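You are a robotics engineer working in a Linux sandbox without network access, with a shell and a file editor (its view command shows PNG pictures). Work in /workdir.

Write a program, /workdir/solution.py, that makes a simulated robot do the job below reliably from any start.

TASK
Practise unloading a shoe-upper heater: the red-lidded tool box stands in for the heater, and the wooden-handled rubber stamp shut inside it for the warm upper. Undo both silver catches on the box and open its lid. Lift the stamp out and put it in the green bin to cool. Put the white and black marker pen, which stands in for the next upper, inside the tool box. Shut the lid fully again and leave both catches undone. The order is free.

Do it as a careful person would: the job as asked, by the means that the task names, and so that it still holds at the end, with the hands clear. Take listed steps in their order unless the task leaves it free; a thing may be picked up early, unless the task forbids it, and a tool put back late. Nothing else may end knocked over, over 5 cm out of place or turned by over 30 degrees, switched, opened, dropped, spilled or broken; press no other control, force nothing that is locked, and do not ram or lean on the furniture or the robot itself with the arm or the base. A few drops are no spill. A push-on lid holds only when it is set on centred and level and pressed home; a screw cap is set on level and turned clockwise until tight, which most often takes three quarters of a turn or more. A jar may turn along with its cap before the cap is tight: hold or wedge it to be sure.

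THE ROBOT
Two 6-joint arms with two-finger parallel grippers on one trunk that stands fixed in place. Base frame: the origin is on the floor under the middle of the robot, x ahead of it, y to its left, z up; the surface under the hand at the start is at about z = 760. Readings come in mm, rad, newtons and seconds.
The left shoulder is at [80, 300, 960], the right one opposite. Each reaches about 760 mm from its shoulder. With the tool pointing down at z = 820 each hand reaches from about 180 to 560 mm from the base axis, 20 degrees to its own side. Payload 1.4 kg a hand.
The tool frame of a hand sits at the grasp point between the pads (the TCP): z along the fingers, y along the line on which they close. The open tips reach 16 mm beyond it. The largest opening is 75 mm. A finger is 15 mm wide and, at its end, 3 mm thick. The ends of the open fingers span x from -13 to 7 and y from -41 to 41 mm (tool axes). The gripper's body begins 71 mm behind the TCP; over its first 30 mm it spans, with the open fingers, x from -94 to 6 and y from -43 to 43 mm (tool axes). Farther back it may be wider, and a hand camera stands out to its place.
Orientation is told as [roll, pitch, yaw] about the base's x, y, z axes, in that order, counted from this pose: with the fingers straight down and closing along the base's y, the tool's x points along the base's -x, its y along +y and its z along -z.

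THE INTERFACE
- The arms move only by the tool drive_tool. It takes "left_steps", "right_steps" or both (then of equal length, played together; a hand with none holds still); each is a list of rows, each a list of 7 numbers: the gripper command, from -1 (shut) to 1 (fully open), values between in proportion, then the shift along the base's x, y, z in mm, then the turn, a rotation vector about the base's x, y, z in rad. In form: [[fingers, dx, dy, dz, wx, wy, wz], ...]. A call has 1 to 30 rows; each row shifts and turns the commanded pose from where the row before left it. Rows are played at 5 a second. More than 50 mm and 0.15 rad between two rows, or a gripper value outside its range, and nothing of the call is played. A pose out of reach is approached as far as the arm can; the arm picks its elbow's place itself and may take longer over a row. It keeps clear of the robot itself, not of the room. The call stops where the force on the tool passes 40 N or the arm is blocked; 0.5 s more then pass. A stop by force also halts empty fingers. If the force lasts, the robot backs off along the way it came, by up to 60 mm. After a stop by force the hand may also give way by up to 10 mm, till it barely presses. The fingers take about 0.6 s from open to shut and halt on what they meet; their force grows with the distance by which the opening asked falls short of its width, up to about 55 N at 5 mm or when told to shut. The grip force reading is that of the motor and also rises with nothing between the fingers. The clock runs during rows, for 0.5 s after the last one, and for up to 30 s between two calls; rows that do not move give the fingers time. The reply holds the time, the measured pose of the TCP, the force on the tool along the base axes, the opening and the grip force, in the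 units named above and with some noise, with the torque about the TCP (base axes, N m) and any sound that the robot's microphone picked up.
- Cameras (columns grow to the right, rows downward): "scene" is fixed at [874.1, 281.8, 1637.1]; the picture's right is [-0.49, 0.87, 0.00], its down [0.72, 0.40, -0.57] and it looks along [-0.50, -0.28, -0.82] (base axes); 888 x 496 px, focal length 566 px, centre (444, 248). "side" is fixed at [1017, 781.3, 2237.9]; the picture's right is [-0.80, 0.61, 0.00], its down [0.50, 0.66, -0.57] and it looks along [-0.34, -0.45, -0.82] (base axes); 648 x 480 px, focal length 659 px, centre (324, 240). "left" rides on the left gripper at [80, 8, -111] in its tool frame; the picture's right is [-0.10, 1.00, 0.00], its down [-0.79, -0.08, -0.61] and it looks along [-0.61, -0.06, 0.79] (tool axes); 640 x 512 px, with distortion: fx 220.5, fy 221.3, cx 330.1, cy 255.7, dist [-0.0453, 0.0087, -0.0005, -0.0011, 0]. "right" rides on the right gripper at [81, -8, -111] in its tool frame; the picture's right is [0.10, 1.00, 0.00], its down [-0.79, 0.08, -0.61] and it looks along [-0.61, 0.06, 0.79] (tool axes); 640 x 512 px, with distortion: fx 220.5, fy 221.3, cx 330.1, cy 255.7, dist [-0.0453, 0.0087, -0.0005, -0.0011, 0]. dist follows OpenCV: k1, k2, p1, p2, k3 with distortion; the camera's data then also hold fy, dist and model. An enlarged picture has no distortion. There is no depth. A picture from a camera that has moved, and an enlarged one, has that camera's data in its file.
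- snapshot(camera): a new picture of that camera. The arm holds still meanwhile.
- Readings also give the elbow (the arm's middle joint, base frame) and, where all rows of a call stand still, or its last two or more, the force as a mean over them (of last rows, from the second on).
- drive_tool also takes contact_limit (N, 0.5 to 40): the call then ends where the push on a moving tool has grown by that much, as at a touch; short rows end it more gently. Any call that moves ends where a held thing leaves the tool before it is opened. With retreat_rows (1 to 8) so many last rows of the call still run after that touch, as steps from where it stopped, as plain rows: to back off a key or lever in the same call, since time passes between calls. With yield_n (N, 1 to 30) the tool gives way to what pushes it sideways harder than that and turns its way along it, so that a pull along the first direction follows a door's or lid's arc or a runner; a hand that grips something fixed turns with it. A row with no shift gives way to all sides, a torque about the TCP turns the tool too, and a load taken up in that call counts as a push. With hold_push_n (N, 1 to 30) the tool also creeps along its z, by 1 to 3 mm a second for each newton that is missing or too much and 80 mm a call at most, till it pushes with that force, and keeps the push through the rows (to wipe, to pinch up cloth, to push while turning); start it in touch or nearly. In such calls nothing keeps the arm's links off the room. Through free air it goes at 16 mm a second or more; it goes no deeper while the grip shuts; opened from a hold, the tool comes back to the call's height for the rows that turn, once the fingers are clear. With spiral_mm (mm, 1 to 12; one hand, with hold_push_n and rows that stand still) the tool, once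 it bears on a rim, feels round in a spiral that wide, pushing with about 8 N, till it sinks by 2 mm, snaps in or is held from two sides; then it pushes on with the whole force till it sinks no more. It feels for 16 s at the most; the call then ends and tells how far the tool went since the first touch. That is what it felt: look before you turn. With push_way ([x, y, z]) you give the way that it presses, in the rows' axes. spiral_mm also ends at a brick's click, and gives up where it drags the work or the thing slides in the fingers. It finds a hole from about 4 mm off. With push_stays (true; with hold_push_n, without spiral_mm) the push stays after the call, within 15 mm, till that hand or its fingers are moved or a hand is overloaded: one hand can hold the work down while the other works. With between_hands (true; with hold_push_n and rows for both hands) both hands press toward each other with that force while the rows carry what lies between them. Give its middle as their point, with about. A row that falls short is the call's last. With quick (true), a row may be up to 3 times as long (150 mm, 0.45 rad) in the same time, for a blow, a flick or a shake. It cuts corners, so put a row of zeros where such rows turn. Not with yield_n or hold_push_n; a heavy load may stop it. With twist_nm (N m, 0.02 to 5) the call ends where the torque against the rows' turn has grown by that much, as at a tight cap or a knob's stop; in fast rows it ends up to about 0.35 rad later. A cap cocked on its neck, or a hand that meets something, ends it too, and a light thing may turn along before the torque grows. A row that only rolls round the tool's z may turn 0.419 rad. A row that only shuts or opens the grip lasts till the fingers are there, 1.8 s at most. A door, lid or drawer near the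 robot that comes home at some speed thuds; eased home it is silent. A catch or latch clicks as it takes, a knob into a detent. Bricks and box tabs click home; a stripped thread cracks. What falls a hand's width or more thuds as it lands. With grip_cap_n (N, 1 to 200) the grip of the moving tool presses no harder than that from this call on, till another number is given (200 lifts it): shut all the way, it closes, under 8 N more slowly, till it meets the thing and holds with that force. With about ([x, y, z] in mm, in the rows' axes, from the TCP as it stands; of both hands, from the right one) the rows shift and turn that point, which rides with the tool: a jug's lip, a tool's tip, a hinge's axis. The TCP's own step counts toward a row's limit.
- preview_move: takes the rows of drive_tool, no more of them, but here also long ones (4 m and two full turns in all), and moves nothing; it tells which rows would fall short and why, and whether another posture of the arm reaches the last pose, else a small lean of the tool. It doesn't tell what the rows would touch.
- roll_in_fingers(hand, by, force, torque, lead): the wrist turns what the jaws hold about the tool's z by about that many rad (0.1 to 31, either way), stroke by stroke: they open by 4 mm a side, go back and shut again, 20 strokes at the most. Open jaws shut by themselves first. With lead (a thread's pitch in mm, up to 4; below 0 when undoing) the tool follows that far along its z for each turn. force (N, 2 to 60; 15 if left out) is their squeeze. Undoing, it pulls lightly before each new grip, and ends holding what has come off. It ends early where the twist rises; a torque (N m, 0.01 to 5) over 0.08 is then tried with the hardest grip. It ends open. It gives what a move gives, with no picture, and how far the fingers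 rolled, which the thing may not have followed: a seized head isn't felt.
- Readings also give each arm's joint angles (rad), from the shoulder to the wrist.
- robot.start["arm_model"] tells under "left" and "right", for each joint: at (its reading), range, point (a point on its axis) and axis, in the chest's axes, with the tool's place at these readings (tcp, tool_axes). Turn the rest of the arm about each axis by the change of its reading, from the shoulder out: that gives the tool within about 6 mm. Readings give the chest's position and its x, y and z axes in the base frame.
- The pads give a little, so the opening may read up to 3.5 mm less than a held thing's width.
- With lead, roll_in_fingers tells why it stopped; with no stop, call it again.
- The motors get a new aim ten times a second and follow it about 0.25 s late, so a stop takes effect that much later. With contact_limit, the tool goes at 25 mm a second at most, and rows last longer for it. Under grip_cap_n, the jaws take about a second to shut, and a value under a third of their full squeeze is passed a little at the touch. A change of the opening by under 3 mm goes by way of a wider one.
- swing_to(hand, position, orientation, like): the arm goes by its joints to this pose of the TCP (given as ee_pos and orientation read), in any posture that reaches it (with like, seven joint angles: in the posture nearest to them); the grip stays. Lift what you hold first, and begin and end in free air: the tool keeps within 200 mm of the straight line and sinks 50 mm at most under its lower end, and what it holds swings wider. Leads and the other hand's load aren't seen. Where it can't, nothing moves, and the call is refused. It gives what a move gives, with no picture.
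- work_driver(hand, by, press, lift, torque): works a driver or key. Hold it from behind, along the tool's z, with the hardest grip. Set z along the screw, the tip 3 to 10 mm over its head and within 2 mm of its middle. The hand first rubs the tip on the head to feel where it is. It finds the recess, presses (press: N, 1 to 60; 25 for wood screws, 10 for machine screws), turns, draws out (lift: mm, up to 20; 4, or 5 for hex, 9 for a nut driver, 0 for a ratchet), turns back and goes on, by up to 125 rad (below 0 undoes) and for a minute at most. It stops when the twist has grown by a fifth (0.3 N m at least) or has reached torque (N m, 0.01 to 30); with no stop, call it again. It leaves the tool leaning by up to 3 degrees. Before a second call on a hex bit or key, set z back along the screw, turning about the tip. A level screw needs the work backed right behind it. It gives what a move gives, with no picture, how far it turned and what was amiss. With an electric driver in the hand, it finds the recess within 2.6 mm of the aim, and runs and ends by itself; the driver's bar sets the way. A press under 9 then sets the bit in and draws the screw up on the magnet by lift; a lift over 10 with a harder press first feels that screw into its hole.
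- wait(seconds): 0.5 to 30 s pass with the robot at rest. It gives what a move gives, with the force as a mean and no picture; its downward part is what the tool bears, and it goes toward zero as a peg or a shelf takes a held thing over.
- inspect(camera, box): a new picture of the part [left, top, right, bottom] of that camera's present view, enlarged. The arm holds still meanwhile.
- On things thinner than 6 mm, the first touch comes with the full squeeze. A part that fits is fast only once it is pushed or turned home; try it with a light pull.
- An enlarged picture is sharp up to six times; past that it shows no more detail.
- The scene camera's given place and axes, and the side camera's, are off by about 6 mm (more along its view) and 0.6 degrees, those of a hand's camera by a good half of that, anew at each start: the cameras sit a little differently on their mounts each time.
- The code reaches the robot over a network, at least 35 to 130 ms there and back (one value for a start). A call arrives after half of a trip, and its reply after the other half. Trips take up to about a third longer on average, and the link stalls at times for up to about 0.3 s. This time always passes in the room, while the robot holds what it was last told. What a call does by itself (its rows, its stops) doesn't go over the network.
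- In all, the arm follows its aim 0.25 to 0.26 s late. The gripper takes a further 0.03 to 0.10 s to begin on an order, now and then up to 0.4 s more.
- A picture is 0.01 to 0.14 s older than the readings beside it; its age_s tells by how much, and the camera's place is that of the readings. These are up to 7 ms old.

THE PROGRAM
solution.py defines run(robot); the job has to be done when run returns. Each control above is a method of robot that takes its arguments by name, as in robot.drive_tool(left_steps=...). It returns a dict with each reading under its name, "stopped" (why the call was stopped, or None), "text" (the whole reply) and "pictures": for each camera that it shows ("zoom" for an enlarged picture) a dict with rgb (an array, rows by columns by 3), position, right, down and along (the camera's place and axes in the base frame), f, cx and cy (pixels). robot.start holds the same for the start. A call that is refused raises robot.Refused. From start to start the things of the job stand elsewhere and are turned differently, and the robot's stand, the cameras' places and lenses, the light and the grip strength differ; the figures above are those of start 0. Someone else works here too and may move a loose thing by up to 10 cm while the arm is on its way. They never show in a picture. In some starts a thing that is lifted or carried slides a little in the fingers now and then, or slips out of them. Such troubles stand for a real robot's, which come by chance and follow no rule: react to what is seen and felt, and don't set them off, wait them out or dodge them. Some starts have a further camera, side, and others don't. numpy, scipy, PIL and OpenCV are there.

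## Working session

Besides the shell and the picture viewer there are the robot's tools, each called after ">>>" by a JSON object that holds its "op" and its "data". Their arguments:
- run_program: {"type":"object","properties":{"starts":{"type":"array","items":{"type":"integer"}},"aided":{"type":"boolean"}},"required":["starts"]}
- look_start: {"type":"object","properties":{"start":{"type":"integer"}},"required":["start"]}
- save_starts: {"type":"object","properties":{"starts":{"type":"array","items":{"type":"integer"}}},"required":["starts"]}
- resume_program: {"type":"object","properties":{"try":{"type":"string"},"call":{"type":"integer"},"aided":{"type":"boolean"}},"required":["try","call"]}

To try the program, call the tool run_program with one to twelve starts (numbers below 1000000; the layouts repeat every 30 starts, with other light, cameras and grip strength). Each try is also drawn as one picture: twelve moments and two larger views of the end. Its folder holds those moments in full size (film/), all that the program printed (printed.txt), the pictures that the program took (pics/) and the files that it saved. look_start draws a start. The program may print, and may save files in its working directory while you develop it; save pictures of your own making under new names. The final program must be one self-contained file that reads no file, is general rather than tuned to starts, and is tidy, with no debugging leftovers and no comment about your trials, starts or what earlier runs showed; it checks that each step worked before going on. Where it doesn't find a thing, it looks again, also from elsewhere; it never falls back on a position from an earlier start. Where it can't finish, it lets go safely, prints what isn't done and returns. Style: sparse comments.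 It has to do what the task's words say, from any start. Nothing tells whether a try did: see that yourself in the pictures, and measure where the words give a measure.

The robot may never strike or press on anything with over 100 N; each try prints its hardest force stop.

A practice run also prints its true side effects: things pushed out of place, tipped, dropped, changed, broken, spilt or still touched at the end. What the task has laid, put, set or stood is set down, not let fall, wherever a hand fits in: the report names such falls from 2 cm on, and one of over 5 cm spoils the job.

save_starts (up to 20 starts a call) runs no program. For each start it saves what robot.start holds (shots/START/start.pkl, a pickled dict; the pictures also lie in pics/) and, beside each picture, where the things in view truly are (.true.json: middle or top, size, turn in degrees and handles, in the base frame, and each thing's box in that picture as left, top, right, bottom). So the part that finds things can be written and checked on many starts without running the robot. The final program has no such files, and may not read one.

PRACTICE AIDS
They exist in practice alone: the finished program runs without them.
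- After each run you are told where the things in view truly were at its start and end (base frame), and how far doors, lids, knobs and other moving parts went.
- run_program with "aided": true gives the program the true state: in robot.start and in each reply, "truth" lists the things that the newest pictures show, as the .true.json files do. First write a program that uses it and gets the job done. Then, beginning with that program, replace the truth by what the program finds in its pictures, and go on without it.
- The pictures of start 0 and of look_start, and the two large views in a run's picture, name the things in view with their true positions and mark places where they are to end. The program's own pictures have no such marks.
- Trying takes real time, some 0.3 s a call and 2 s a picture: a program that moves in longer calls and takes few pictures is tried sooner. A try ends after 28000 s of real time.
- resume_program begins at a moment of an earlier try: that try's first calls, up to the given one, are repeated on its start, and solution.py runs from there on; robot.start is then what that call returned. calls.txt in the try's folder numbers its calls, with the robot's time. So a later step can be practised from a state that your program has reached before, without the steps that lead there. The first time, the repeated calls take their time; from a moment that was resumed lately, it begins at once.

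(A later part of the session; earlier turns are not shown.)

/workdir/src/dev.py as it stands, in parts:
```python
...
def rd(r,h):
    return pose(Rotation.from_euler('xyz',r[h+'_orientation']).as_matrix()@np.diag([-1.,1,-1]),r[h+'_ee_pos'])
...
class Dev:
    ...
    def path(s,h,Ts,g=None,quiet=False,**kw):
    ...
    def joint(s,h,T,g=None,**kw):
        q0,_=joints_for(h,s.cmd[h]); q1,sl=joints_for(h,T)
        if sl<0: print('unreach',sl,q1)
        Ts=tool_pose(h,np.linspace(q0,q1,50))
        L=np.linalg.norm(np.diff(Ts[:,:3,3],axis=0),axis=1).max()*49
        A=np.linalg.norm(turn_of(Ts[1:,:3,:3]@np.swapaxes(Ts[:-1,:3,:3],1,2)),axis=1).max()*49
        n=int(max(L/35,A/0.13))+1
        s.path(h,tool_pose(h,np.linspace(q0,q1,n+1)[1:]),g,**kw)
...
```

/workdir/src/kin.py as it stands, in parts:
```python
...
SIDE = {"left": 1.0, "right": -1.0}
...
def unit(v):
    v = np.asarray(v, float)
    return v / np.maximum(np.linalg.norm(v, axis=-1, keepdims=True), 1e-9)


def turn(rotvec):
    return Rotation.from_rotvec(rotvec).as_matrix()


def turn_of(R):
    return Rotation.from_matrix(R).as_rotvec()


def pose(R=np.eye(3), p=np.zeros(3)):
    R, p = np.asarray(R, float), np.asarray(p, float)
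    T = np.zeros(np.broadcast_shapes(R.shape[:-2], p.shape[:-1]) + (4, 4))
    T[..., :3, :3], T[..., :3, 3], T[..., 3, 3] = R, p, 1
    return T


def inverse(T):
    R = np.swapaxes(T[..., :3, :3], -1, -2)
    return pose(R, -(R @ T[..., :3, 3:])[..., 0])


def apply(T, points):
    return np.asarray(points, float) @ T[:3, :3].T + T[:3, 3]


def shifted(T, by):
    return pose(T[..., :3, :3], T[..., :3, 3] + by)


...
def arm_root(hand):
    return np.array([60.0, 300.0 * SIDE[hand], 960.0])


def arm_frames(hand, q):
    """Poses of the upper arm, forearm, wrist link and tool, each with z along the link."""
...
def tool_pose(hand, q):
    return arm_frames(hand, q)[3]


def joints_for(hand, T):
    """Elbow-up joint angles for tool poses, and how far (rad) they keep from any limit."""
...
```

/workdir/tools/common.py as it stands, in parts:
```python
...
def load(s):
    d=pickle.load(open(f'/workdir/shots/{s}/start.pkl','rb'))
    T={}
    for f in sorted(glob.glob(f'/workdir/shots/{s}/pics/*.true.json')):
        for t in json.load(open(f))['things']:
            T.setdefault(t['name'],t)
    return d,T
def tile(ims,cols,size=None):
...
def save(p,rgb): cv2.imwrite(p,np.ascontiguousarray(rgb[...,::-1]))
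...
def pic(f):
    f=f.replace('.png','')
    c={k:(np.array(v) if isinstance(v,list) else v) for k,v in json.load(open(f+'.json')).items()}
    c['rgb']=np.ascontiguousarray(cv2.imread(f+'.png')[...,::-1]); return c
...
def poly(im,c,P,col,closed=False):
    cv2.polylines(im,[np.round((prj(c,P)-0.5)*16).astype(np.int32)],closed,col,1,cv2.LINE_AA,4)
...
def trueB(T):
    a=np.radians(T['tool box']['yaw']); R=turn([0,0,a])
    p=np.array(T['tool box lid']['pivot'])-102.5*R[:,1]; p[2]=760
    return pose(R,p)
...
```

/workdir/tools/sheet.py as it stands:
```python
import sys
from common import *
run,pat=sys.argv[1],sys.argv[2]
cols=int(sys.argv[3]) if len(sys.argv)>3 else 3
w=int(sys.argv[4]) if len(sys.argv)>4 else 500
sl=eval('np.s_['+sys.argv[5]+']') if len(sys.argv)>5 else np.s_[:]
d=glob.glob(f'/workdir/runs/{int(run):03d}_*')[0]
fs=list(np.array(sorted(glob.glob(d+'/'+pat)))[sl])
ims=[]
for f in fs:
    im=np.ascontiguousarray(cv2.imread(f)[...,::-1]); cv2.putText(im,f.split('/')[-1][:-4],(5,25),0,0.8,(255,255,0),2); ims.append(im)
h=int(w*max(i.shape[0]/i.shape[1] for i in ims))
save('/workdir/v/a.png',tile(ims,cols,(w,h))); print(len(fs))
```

```bash
cd /workdir; head -5 runs/007_start0/printed.txt; ls runs/007_start0/pics/*left.png; python3 tools/sheet.py 7 'pics/*left.png' 3 500 -6:-3
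```

```text
l 50.6 at [ 116.7 -192.5  169. ] lag [ 2.1  2.4 -6.5] [-0.5 -0.1 -0.2] F [ 0.9  1.5 -3.2] op 0.0  
(array([ 0.2,  0.4,  2.6, -1.2,  1. , -1.7]), np.float64(0.3067328166214749))
l 54.0 at [  -0.2 -136.4  193.7] lag [-0.2  4.8  3.3] [ 0.4  0.3 -0.7] F [1.5 0.8 3. ] op 74.8  
l 55.1 at [  -1.1 -130.9  157.5] lag [-1.1  6.   7.7] [ 0.5 -1.2 -0.9] F [ 0.3 -0.7  4.8] op 74.8  
l 56.8 at [  -6.  -109.4  157.6] lag [-6.  -1.5  7.8] [ 0.3 -1.4  0.1] F [ 0.8 -7.5  1.8] op 74.8  
runs/007_start0/pics/096_left.png
runs/007_start0/pics/098_left.png
runs/007_start0/pics/107_left.png
runs/007_start0/pics/112_left.png
runs/007_start0/pics/120_left.png
runs/007_start0/pics/128_left.png
runs/007_start0/pics/132_left.png
runs/007_start0/pics/140_left.png
3
```

View /workdir/v/a.png

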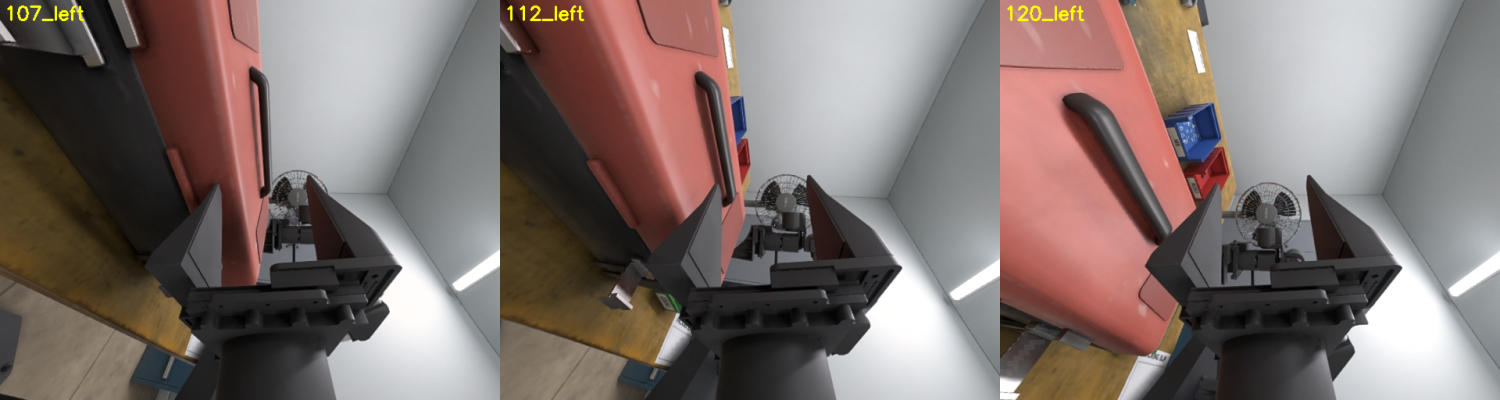

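```bash
cd /workdir/tools; python3 -c "
from common import *
d,T=load(0); B=trueB(T)
ims=[]
for f in ['096','098']:
    c=pic('../runs/007_start0/pics/%s_left'%f); im=(255*(c['rgb']/255.)**0.6).astype(np.uint8)
    for z in (0,124): poly(im,c,apply(B,[[x,-100,z] for x in range(-200,201,20)]),(0,255,0))
    poly(im,c,apply(B,[[x,-114,130] for x in (-34,34)]),(255,255,0))
    ims.append(im)
save('../v/a.png',tile(ims,2))"
```

```text
(no output)
```

View /workdir/v/a.png

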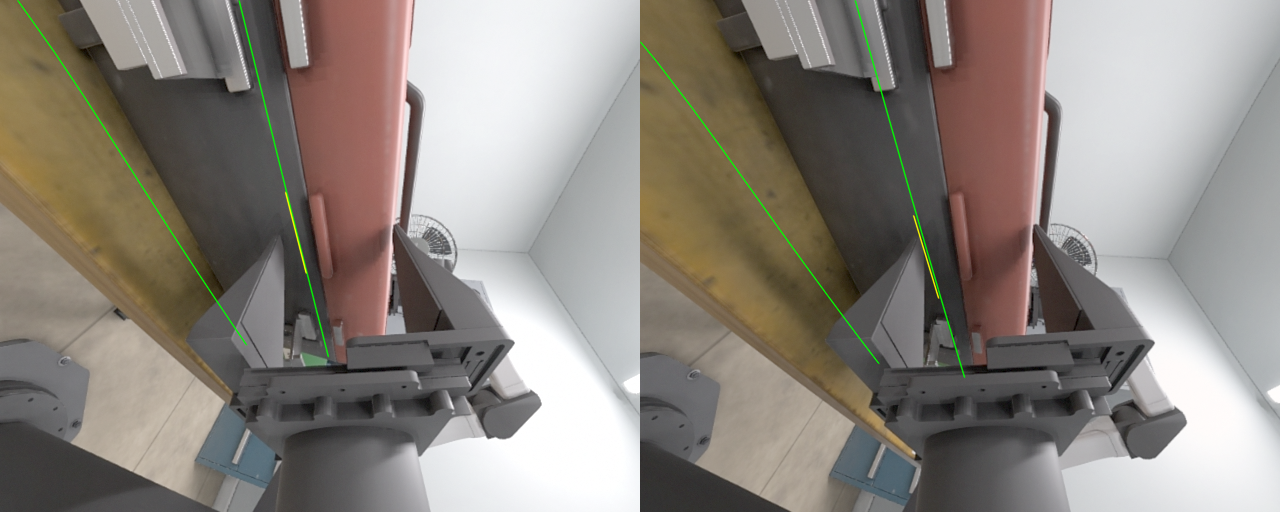

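```bash
cd /workdir; cat > src/cam.py <<'E'
import cv2
from scipy import ndimage


class View:
    """A picture with its lens and the camera's pose T."""

    def __init__(self, picture):
        self.rgb = np.ascontiguousarray(np.asarray(picture["rgb"])[..., :3])
        self.soft = cv2.GaussianBlur(self.rgb.astype(np.float32), (0, 0), 0.8)
        self.size = np.array(self.rgb.shape[1::-1])
        self.focal = np.array([picture["f"], picture.get("fy", picture["f"])], float)
        self.centre = np.array([picture["cx"], picture["cy"]], float) - 0.5
        self.dist = np.array(picture.get("dist", np.zeros(5)), float)
        R = np.stack([picture[k] for k in ("right", "down", "along")], 1)
        self.T = pose(turn(turn_of(R)), picture["position"])

    @property
    def eye(self):
        return self.T[:3, 3]

    def pixels_of(self, local):
        depth = np.maximum(local[..., 2], 1e-3)
        x, y = local[..., 0] / depth, local[..., 1] / depth
        shrink = np.minimum(1, 3.0 / np.maximum(np.hypot(x, y), 1e-9))
        x, y = x * shrink, y * shrink
        k1, k2, p1, p2 = self.dist[:4]
        rr = x * x + y * y
        gain = 1 + k1 * rr + k2 * rr * rr
        bent = np.stack([x * gain + 2 * p1 * x * y + p2 * (rr + 2 * x * x),
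                         y * gain + 2 * p2 * x * y + p1 * (rr + 2 * y * y)], -1)
        return bent * self.focal + self.centre

    def project(self, points):
        return self.pixels_of((np.asarray(points, float) - self.eye) @ self.T[:3, :3])

    def contains(self, pixels, border=0):
        return ((pixels >= border) & (pixels <= self.size - 1 - border)).all(-1)

    def rays(self, pixels):
        flat = ((np.asarray(pixels, float) - self.centre) / self.focal).reshape(-1, 1, 2)
        xy = cv2.undistortPoints(flat, np.eye(3), self.dist)[:, 0]
        return unit(np.c_[xy, np.ones(len(xy))]) @ self.T[:3, :3].T

    def on_plane(self, pixels, z):
        rays = self.rays(pixels)
        return self.eye + rays * ((z - self.eye[2]) / np.minimum(rays[:, 2:], -1e-3))

    def sample(self, pixels, image=None):
        image = self.soft if image is None else image
        where = [pixels[..., 1], pixels[..., 0]]
        if image.ndim == 2:
            return ndimage.map_coordinates(image, where, order=1, mode="nearest")
        return np.stack([self.sample(pixels, image[..., c]) for c in range(image.shape[2])], -1)


def ramp(x, low, high):
    return np.clip((x - low) / (high - low), 0, 1)


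def redness(rgb):
    r, g, b = np.moveaxis(rgb, -1, 0)
    return ramp((r - g - 0.7 * np.maximum(g - b, 0)) / (r + 12), 0.10, 0.22)


def woodness(rgb):
    r, g, b = np.moveaxis(rgb, -1, 0)
    return ramp((np.minimum(r, g) - b) / (r + 12), 0.06, 0.2) * (1 - redness(rgb)) * (1 - greenness(rgb))


def greenness(rgb):
    r, g, b = np.moveaxis(rgb, -1, 0)
    return ramp((g - np.maximum(r, b)) / (g + 12), 0.10, 0.2)


def darkness(rgb):
    top = rgb.max(-1)
    return ramp(top, 125, 85) * ramp((top - rgb.min(-1)) / (top + 12), 0.36, 0.22)
E
cat > src/boxmodel.py <<'E'
TABLE_Z = 760.0
HINGE = np.array([0.0, 102.5, 124.0])
DIMS = dict(L=200., W=100., seam=124., top=180., taper=3., rt=10., rc=14., foot=3., padin=100., padout=180., padw=64., padz=181., z0=0., hz=205., hw=11., ht=5.)


def lid_pose(angle):
    R = turn([-angle, 0, 0])
    return pose(R, HINGE - R @ HINGE)


def rounded_outline(half_x, half_y, radius, counts):
    points = []
    for k, (sx, sy) in enumerate([(1, 1), (-1, 1), (-1, -1), (1, -1)]):
        a = (k + np.linspace(0, 1, 6)) * np.pi / 2
        points.append(np.c_[np.cos(a), np.sin(a)] * radius + [sx * (half_x - radius), sy * (half_y - radius)])
    return np.vstack([np.vstack([points[k], np.linspace(points[k][-1], points[(k + 1) % 4][0], counts[k % 2])[1:-1]])
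                      for k in range(4)])


def shell(profile, D):
    rings = [rounded_outline(D['L'] - inset, D['W'] - inset, max(D['rc'] - inset, 2), (40, 20)) for inset, _ in profile]
    return np.array([np.c_[ring, np.full(len(ring), z)] for ring, (_, z) in zip(rings, profile)])


def outline_of(mesh, eye, rim):
    """Segments where a shell's visible side ends. rim: which end rings count when facing away."""
    ahead = np.roll(mesh, -1, 1)
    normal = np.cross(ahead[:-1] - mesh[:-1], mesh[1:] - mesh[:-1])
    seen = (normal * (eye - mesh[:-1])).sum(-1) > 0
    n = mesh.shape[1]
    capped = np.vstack([np.full(n, rim and eye[2] < mesh[0, 0, 2]), seen, np.full(n, eye[2] > mesh[-1, 0, 2])])
    i, j = np.nonzero(capped[1:] != capped[:-1])
    flip = capped[i + 1, j][:, None]
    a, b = np.where(flip, mesh[i, j], ahead[i, j]), np.where(flip, ahead[i, j], mesh[i, j])
    i, j = np.nonzero(seen != np.roll(seen, 1, 1))
    flip = seen[i, j][:, None]
    return (np.vstack([a, np.where(flip, mesh[i + 1, j], mesh[i, j])]),
            np.vstack([b, np.where(flip, mesh[i, j], mesh[i + 1, j])]))


def crosses(eye, points, low, high, beyond=1.0):
    way = points - eye
    way = np.where(np.abs(way) < 1e-6, 1e-6, way)
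    t0, t1 = (np.asarray(low) - eye) / way, (np.asarray(high) - eye) / way
    enter, leave = np.minimum(t0, t1).max(-1), np.maximum(t0, t1).min(-1)
    return (enter < leave) & (leave > 0) & (enter < beyond)


LID_EDGE, BODY_EDGE, PAD_EDGE = range(3)


def box_edges(eye, angle, D=DIMS):
    """Visible edge segments in the box's frame, each with its inside on the left as seen."""
    arc = np.linspace(0, np.pi / 2, 6)
    lid = shell([(D['taper'] * t, D['seam'] + t * (D['top'] - D['rt'] - D['seam'])) for t in np.arange(6) / 6]
                + [(D['taper'] + D['rt'] * (1 - np.cos(a)), D['top'] - D['rt'] * (1 - np.sin(a))) for a in arc], D)
    body = shell([(D['foot'] * (1 - t), D['z0']*(1-t)+(D['seam']-1) * t) for t in np.linspace(0, 1, 13)], D)
    L = lid_pose(angle)
    lid_eye = apply(inverse(L), eye)
    parts = []
    a, b = outline_of(lid, lid_eye, angle > 0)
    keep = ~crosses(lid_eye, a, [-90, -15, 180], [90, 15, 215], 9) & ~crosses(lid_eye, a, [-45, -118, 121], [45, -101, 137], 9)
    parts.append((apply(L, a[keep]), apply(L, b[keep]), LID_EDGE))
    if lid_eye[2] > D['top'] + 40:
        for side in (-1, 1):
            ring = rounded_outline((D['padout'] - D['padin']) / 2, D['padw'], 8, (7, 11)) + [side * (D['padout'] + D['padin']) / 2, 0]
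            a = np.c_[ring, np.full(len(ring), D['padz'])]
            keep = ~crosses(lid_eye, a, [-90, -15, 180], [90, 15, 215])
            parts.append((apply(L, a[keep]), apply(L, np.roll(a, -1, 0)[keep]), PAD_EDGE))
    a, b = outline_of(body, eye, False)
    keep = ~crosses(lid_eye, apply(inverse(L), (a + b) / 2), [-203, -103, 121], [203, 103, 180])
    parts.append((a[keep], b[keep], BODY_EDGE))
    a, b = (np.vstack([part[k] for part in parts]) for k in (0, 1))
    kind = np.concatenate([np.full(len(part[0]), part[2]) for part in parts])
    middle = (a + b) / 2
    keep = (np.linalg.norm(b - a, axis=1) > 5) & ~crosses(eye, middle, [-193, -93, 3], [193, 93, 121])
    for side in (-1, 1):
        keep &= ~crosses(eye, middle, [side * 112 - 25, -135, 90], [side * 112 + 25, -100.5, 148], 9)
        keep &= ~crosses(eye, middle, [side * 145 - 25, -108, -3], [side * 145 + 25, -94, 110], 9)
    return a[keep], b[keep], kind[keep]


def match_edges(view, a, b, kind, reach):
    """Searches across segments given in the camera's frame for the edge each one should show."""
    start, end = view.pixels_of(a), view.pixels_of(b)
    middle = view.pixels_of((a + b) / 2)
    along = unit(end - start)
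    outward = np.c_[-along[:, 1], along[:, 0]]
    steps = np.arange(-reach - 4, reach + 5)
    line = middle[:, None] + steps[:, None] * outward[:, None]
    rgb = sum(view.sample(line + k * along[:, None]) for k in (-1.5, 0, 1.5)) / 3
    inner, outer = (rgb[:, :-8] + rgb[:, 1:-7]) / 2, (rgb[:, 8:] + rgb[:, 7:-1]) / 2
    fits = np.choose(kind[:, None], [
        redness(inner) * (1 - redness(outer)),
        darkness(inner) * woodness(outer),
        redness(outer) * ramp(outer[..., 0] - inner[..., 0], 5, 15) * ramp(inner[..., 0] / (outer[..., 0] + 1), 0.55, 0.7)])
    slope = np.linalg.norm(rgb[:, 2:] - rgb[:, :-2], axis=-1)
    score = fits * slope[:, 3:-3] ** 0.5 * view.contains(line[:, 4:-4], 4) * np.exp(-(steps[4:-4] / reach) ** 2 / 2)
    score *= (slope[:, 3:-3] >= slope[:, 2:-4]) & (slope[:, 3:-3] >= slope[:, 4:-2])
    rows, best = np.arange(len(a)), score.argmax(1)
    left, peak, right = (slope[rows, best + k] for k in (2, 3, 4))
    offset = steps[best + 4] + np.clip((right - left) / np.maximum(4 * peak - 2 * left - 2 * right, 1e-3), -0.5, 0.5)
    shown = view.contains(middle, 4) & (a[:, 2] > 20) & (b[:, 2] > 20)
    found = shown & (fits[rows, best] > 0.35) & (score[rows, best] > 0.6)
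    return middle + offset[:, None] * outward, outward, found, shown


def nudge(x):
    return pose(turn(x[3:]), x[:3])
E
cat > tools/fit0.py <<'E'
from common import *
exec(open('/workdir/src/cam.py').read()); exec(open('/workdir/src/boxmodel.py').read())
def handmask(opening,hand):
    m=np.zeros((512,640),np.uint8); w=opening*0.8
    cx=336 if hand=='left' else 322
    for s in (-1,1):
        cv2.fillPoly(m,[np.array([[cx+s*(w-12),215],[cx+s*(w+14),215],[cx+s*(w*1.9+80),335],[cx+s*150,430],[cx+s*110,512],[cx,512],[cx,330],[cx+s*(w-14),330]],np.int32)],1)
    return m.astype(np.float32)
def fit(view,B,angle=0,D=DIMS,mask=None,sig=(12,0.06),reaches=(45,30,20,12,8,5,4,4)):
    C0=inverse(B)@view.T; x=np.zeros(6)
    P=np.diag(1/np.array([sig[0]]*3+[sig[1]]*3)**2)
    for reach in reaches:
        C=C0@nudge(x); Ci=inverse(C)
        a,b,k=box_edges(C[:3,3],angle,D)
        px,n,ok,shown=match_edges(view,apply(Ci,a),apply(Ci,b),k,reach)
        if mask is not None:
            ok&=view.sample(px,mask)<0.5; shown&=view.sample(view.pixels_of(apply(Ci,a)),mask)<0.5
        M=(a+b)[ok]/2
        def res(x): return ((view.pixels_of(apply(inverse(C0@nudge(x)),M))-px[ok])*n[ok]).sum(1)
        for it in range(4):
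            r=res(x); J=np.stack([(res(x+e)-r)/e.sum() for e in np.diag([.1]*3+[1e-3]*3)],1)
            s=max(reach/(2+it*1.5),0.6); w=1/(1+(r/s)**2)**2/s**2/3
            H=J.T@(J*w[:,None]); x=x-np.linalg.solve(H+P,J.T@(w*r)+P@x)
    r=res(x)
    return dict(x=x,C=C0@nudge(x),H=H,r=r,n=int((abs(r)<1.5).sum()),shown=int(shown.sum()),px=px[ok],nn=n[ok],M=M,k=k[ok],a=a,b=b)
def draw(view,o):
    im=(255*(view.rgb/255.)**0.7).astype(np.uint8); Ci=inverse(o['C'])
    for p in view.pixels_of(apply(Ci,(o['a']+o['b'])/2)): cv2.circle(im,tuple(np.round(p*16).astype(int).tolist()),20,(0,0,255),-1,cv2.LINE_AA,4)
    for p,r in zip(o['px'],o['r']): cv2.circle(im,tuple(np.round(p*16).astype(int).tolist()),20,(0,255,0) if abs(r)<1.5 else (255,255,0),-1,cv2.LINE_AA,4)
    return im
E
cd tools; python3 -c "
from fit0 import *
d,T=load(0); B=trueB(T)
fs=sorted(glob.glob('../runs/005_start0/pics/*left.png'))
ims=[]
for f in fs[1:8]:
    v=View(pic(f)); o=fit(v,B,mask=handmask(0,'left'))
    tip=np.array([0,-15,150.])
    print(o['x'][:3],np.degrees(o['x'][3:]),o['n'],o['shown'],np.median(abs(o['r'])).round(2),'tip err',apply(o['C'],tip)-apply(inverse(B)@v.T,tip))
    ims.append(draw(v,o))
ims=ims[:2]+ims[5:]
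for c in ('scene','side'):
    v=View(d['pictures'][c]); o=fit(v,B,sig=(6,0.01),reaches=(20,12,8,5,4,4)); print(o['x'][:3],np.degrees(o['x'][3:]),o['n'],o['shown'],np.median(abs(o['r'])));ims.append(draw(v,o)[:,:640])
save('../v/a.png',tile(ims,3))"
```

```text
[-11.04  -0.25   2.2 ] [ 1.9  -0.01 -1.58] 93 116 0.31 tip err [11.23  0.66 -6.03]
[-4.37  0.27  3.09] [ 2.63 -0.33 -1.89] 79 105 0.63 tip err [ 5.47  1.59 -7.06]
[-5.47  3.47  7.1 ] [ 3.07 -0.4  -2.05] 70 90 0.17 tip err [ 7.2   5.4  -5.31]
[ 5.09 -1.09 -2.63] [ 2.86 -1.25 -1.14] 103 144 0.35 tip err [-2.33 -3.94 -8.16]
[ 1.73 -1.88 -0.71] [ 3.18 -0.58 -0.63] 72 87 0.11 tip err [ -0.89  -2.25 -10.03]
[0.67 3.94 4.7 ] [ 4.48 -0.98 -0.91] 79 101 0.2 tip err [ 1.78  2.59 -7.98]
[ -0.61 -11.97  -2.34] [ 0.64  0.16 -1.84] 73 106 0.14 tip err [ -0.65   4.14 -13.23]
[-3.01 -1.22  2.28] [ 0.2  -0.18 -0.01] 126 180 0.21350308015032976
[-0.   -1.37 -1.31] [0.56 0.01 0.11] 127 212 0.6335855077797364
```

View /workdir/v/a.png

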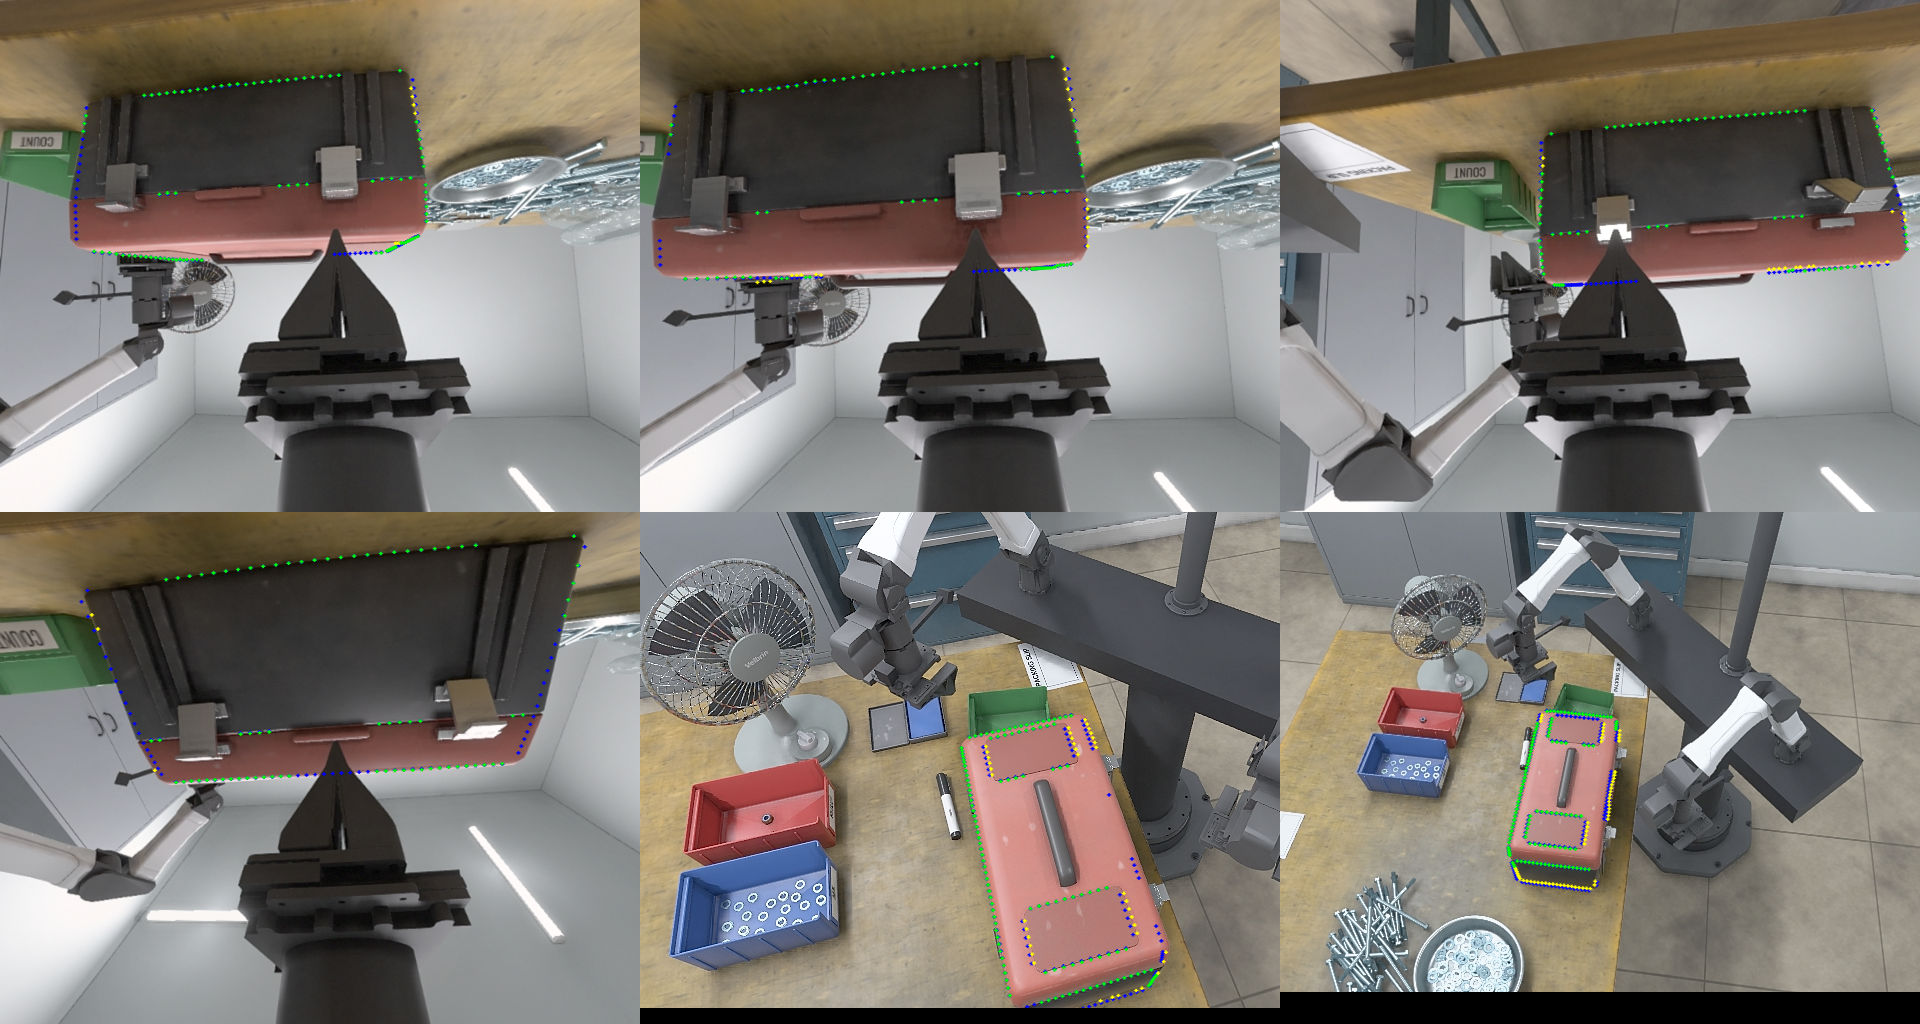

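```bash
cd /workdir; cat > src/coll.py <<'E'
FINGER_BALLS = np.array([
    [-1, 1.5, 12, 4], [-2, 2, 2, 5], [-12, 2, 0, 5], [-3, 4, -12, 6], [-15, 4, -12, 6], [-26, 4, -14, 6],
    [-5, 7, -28, 9], [-22, 7, -28, 9], [-40, 7, -30, 9], [-9, 12, -48, 12], [-32, 12, -50, 12],
    [-56, 12, -50, 12], [-80, 12, -61, 12], [-9, 12, -63, 12]], float)
HAND_BALLS = np.array(
    [[x, y, -76, 14] for x in (-82, -57, -32, -7) for y in (-32, 0, 32)]
    + [[-44, 0, z, 32] for z in (-105, -135, -166)] + [[-85, 0, -105, 17]]
    + [[x, 0, -119, 10] for x in (5, 25, 45, 65)] + [[88, 0, -120, 22]], float)
WRIST_BALLS = np.array([[-40, 0, 0, 35], [-62, 0, 0, 38], [-45, 0, -40, 34], [0, 0, -74, 44]], float)
FOREARM_BALLS = np.array([[0, 0, 0, 48], [-45, 0, 45, 42], [-38, 0, 90, 36], [-28, 0, 130, 34],
                          [-19, 0, 170, 34], [-9, 0, 210, 36]], float)
UPPER_BALLS = np.array([[0, 0, z, 38] for z in (110, 160, 210)], float)
FINGERS = 2 * len(FINGER_BALLS)


def arm_balls(hand, q, opening, load=None):
    """Centres and radii of balls that cover the arm: fingers first, then what they hold."""
    upper, fore, wrist, tool = arm_frames(hand, q)
    finger = FINGER_BALLS + [0, opening / 2, 0, 0]
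    in_tool = [finger, finger * [1, -1, 1, 1]] + ([] if load is None else [load]) + [HAND_BALLS]
    parts = [(tool, np.vstack(in_tool)), (wrist, WRIST_BALLS), (fore, FOREARM_BALLS), (upper, UPPER_BALLS)]
    centres = [balls[:, :3] @ np.swapaxes(T[..., :3, :3], -1, -2) + T[..., None, :3, 3] for T, balls in parts]
    return np.concatenate(centres, -2), np.concatenate([balls[:, 3] for _, balls in parts])


def block(T, low, high):
    low, high = np.array(low, float), np.array(high, float)
    return inverse(T @ pose(p=(low + high) / 2)), (high - low) / 2


def distance_to(blocks, points):
    flat = points.reshape(-1, 3)
    nearest = np.full(len(flat), np.inf)
    for into, half in blocks:
        x, y, z = np.abs(into[:3, :3] @ flat.T + into[:3, 3:]) - half[:, None]
        outside = np.sqrt(np.maximum(x, 0) ** 2 + np.maximum(y, 0) ** 2 + np.maximum(z, 0) ** 2)
        nearest = np.minimum(nearest, outside + np.minimum(np.maximum(np.maximum(x, y), z), 0))
    return nearest.reshape(points.shape[:-1])
E
cd tools; python3 -c "
from fit0 import *
d,T=load(0); B=trueB(T)
a=View(d['pictures']['scene']); b=View(d['pictures']['side'])
def tri(pa,pb):
    A=np.zeros((3,3));y=np.zeros(3)
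    for v,p in ((a,pa),(b,pb)):
        r=v.rays([p])[0]; M=np.eye(3)-np.outer(r,r); A+=M; y+=M@v.eye
    return np.linalg.solve(A,y)
print(tri((765,150),(583,247)),tri((728,241),(517,301)),tri((715,262),(513,310)),tri((547,92),(462,161)))
print(a.on_plane([(319,85),(356,17),(765,150),(728,241)],893))
print(apply(inverse(B),b.on_plane([(331,479),(365,146),(22,119)],760)))
for n,t in T.items(): print(n,apply(inverse(B),t['centre']),t.get('size'))
for s in range(30):
    d,T=load(s); B=trueB(T); Bi=inverse(B); y=T['tool box']['yaw']
    print(s,'pen',apply(Bi,T['marker pen']['centre'])[:2].round(),(T['marker pen']['yaw']-y)%360,'bin',apply(Bi,T['counting bin']['centre'])[:2].round(),(T['counting bin']['yaw']-y)%360,'R',apply(Bi,arm_root('right'))[:2].round(),'L',apply(Bi,arm_root('left'))[:2].round())
"
```

```text
[-55.22 440.88 879.35] [164.44 437.8  849.23] [158.74 438.09 786.77] [-50.85  21.62 836.7 ]
[[ 202.07 -377.86  893.  ]
 [ -24.29 -442.93  893.  ]
 [ -47.21  434.99  893.  ]
 [ 190.28  424.6   893.  ]]
[[-438.88 -166.48    0.  ]
 [ 541.95 -143.65    0.  ]
 [ 511.47  925.33   -0.  ]]
left tool box catch [-111.72 -118.12  120.  ] None
right tool box catch [ 111.72 -118.12  120.  ] None
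tool box lid [ -0.71  -5.69 167.  ] None
rubber stamp [49.5  -3.57 43.  ] [62.0, 32.0, 78.0]
counting bin [318.2    7.75  35.  ] [110.0, 150.0, 70.0]
marker pen [187.38 148.46   9.  ] [135.0, 20.0, 18.0]
tool box [-0.71 -5.69 61.  ] [400.0, 213.0, 123.0]
ink pad [400.22 201.49   8.  ] [110.0, 144.0, 16.0]
battery fan speed dial [369.82 374.74  47.  ] None
paper packing slip [ 484.37 -106.1     0.  ] None
battery fan [423.56 419.99 199.  ] [268.0, 220.0, 399.0]
battery fan vanes [391.74 392.41 265.  ] None
reject bin [224.86 441.91  45.  ] [130.0, 200.0, 90.0]
rusty small nut [244.66 456.05   9.  ] [20.0, 17.0, 10.0]
small washer [ 92.63 374.74   5.  ] [16.0, 16.0, 2.0]
0 pen [187. 148.] 4.0 bin [318.   8.] 352.0 R [ 619. -114.] L [ 195. -538.]
1 pen [145. 158.] 357.0 bin [310. -78.] 121.0 R [ 619. -114.] L [ 195. -538.]
2 pen [165. 157.] 170.0 bin [316. -38.] 149.0 R [620. -64.] L [ 196. -488.]
3 pen [251. 173.] 134.0 bin [306.  -4.] 9.0 R [ 619. -114.] L [ 195. -538.]
4 pen [294.  98.] 177.0 bin [ 322. -104.] 74.0 R [ 400. -559.] L [-200. -558.]
5 pen [310.  83.] 165.0 bin [290. -59.] 193.0 R [ 620. -164.] L [ 196. -588.]
6 pen [402.  47.] 81.0 bin [296. -32.] 346.0 R [620. -64.] L [ 196. -488.]
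7 pen [208. 160.] 171.0 bin [303. -58.] 273.0 R [ 620. -164.] L [ 196. -588.]
8 pen [228. 180.] 35.0 bin [316. -64.] 338.0 R [ 619. -114.] L [ 195. -538.]
9 pen [327.  81.] 6.0 bin [317. -69.] 67.0 R [ 619. -114.] L [ 195. -538.]
10 pen [156. 192.] 353.0 bin [293. -29.] 17.0 R [670. -64.] L [ 245. -488.]
11 pen [269. 144.] 311.0 bin [321. -90.] 355.0 R [ 570. -114.] L [ 146. -538.]
12 pen [223. 139.] 5.0 bin [337.  11.] 348.0 R [620. -64.] L [ 196. -488.]
13 pen [193. 189.] 186.0 bin [311.   4.] 78.0 R [570. -64.] L [ 146. -489.]
14 pen [211. 204.] 169.0 bin [339.  32.] 6.0 R [ 620. -164.] L [ 196. -588.]
15 pen [218. 184.] 205.0 bin [ 317. -107.] 291.0 R [ 620. -164.] L [ 196. -588.]
16 pen [260. 191.] 23.0 bin [338. -36.] 3.0 R [ 570. -114.] L [ 146. -538.]
17 pen [273. 160.] 302.0 bin [ 300. -103.] 15.0 R [ 569. -164.] L [ 145. -588.]
18 pen [172. 211.] 296.0 bin [301. -76.] 80.0 R [ 670. -114.] L [ 246. -538.]
19 pen [187. 203.] 130.0 bin [288.  -0.] 3.0 R [ 670. -114.] L [ 246. -538.]
20 pen [247. 177.] 133.0 bin [385.  24.] 266.0 R [ 720. -114.] L [ 296. -538.]
21 pen [257. 170.] 167.0 bin [370.  27.] 259.0 R [670. -64.] L [ 245. -488.]
22 pen [219. 196.] 13.0 bin [319.  -0.] 187.0 R [670. -64.] L [ 245. -488.]
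23 pen [281. 139.] 100.0 bin [298. -83.] 77.0 R [ 670. -114.] L [ 246. -538.]
24 pen [233. 184.] 148.0 bin [305. -93.] 168.0 R [ 569. -164.] L [ 145. -588.]
25 pen [293. 150.] 65.0 bin [325.  -9.] 4.0 R [ 619. -114.] L [ 195. -538.]
26 pen [291.  18.] 156.0 bin [329. -98.] 268.0 R [ 670. -114.] L [ 246. -538.]
27 pen [142. 166.] 325.0 bin [317. -83.] 321.0 R [ 350. -509.] L [-250. -508.]
28 pen [195. 221.] 270.0 bin [ 303. -103.] 168.0 R [ 569. -164.] L [ 145. -588.]
29 pen [206. 168.] 171.0 bin [306. -40.] 345.0 R [ 619. -114.] L [ 195. -538.]
```

```bash
cd /workdir; cat > mk.sh <<'E'
#!/bin/bash
cd /workdir; cat src/kin.py src/cam.py src/boxmodel.py src/coll.py src/dev.py - > solution.py
E
./mk.sh <<'E'
import pickle
def run(robot):
    d=Dev(robot); B=d.B; rng=np.random.default_rng(int(robot.start['pictures']['scene']['position'][0]*10))
    obs=[block(B,[-205,-135,0],[205,110,215]),block(B,[-900,-150,-50],[560,900,90]),block(B,[290,300,0],[560,560,410]),block(pose(),[-70,-450,700],[185,450,872]),block(pose(),[-90,-40,700],[0,40,1900])]
    log=[]
    for h in SIDE:
        other='left' if h=='right' else 'right'
        d.line(h,shifted(d.cmd[h],[-30,0,100]),30,quiet=True)
    for h in SIDE:
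        other='left' if h=='right' else 'right'
        oc,orad=arm_balls(other,joints_for(other,d.cmd[other])[0],75)
        def clear(q):
            c,r=arm_balls(h,q,75)
            return np.minimum((distance_to(obs,c)-r).min(-1),(np.linalg.norm(c[...,None,:]-oc[-20:],axis=-1)-orad[-20:]-r[:,None]).min((-1,-2))-50)
        M=inverse(rd(robot.start,h))@View(robot.start['pictures'][h]).T
        q=rng.uniform([-0.4,-0.3,0.6,-1.4,0.6,-1.9],[1.2,1.5,2.8,1.4,2.5,1.9],(20000,6))
        T=tool_pose(h,q); C=T@M
        loc=(inverse(C)@np.r_[apply(B,[0,0,130]),1])[:,:3]; dist=np.linalg.norm(loc,axis=1); u=loc/dist[:,None]
        p=q[:,1:4].sum(1)
        q=q[(dist>230)&(dist<480)&(u[:,2]>0.85)&(u[:,1]<0.05)&(p>1.3)&(p<3.3)]
        q=q[clear(q)>45]
        home=joints_for(h,d.cmd[h])[0]; cur=home; n=0; hist=[home]
        for q1 in q:
            if np.abs(q1-cur).max()>2.0 or clear(np.linspace(cur,q1,20)[2:]).min()<35: continue
            d.joint(h,tool_pose(h,q1),quiet=True); cur=q1; hist.append(q1)
            if d.r['stopped']: print('stop',d.r['stopped']); break
            d.path(h,[d.cmd[h]],quiet=True)
            o=robot.snapshot(camera=h)
            log.append((h,{k:v for k,v in d.r.items() if k not in('truth','text')},o['pictures'][h],q1,hist[-2])); n+=1
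            if n>=22 and clear(np.linspace(cur,home,20)[:-2]).min()>30: d.joint(h,tool_pose(h,home),quiet=True); break
        print(h,len(q),n)
    pickle.dump((B,log),open('log.pkl','wb'))
E
```

```text
(no output)
```

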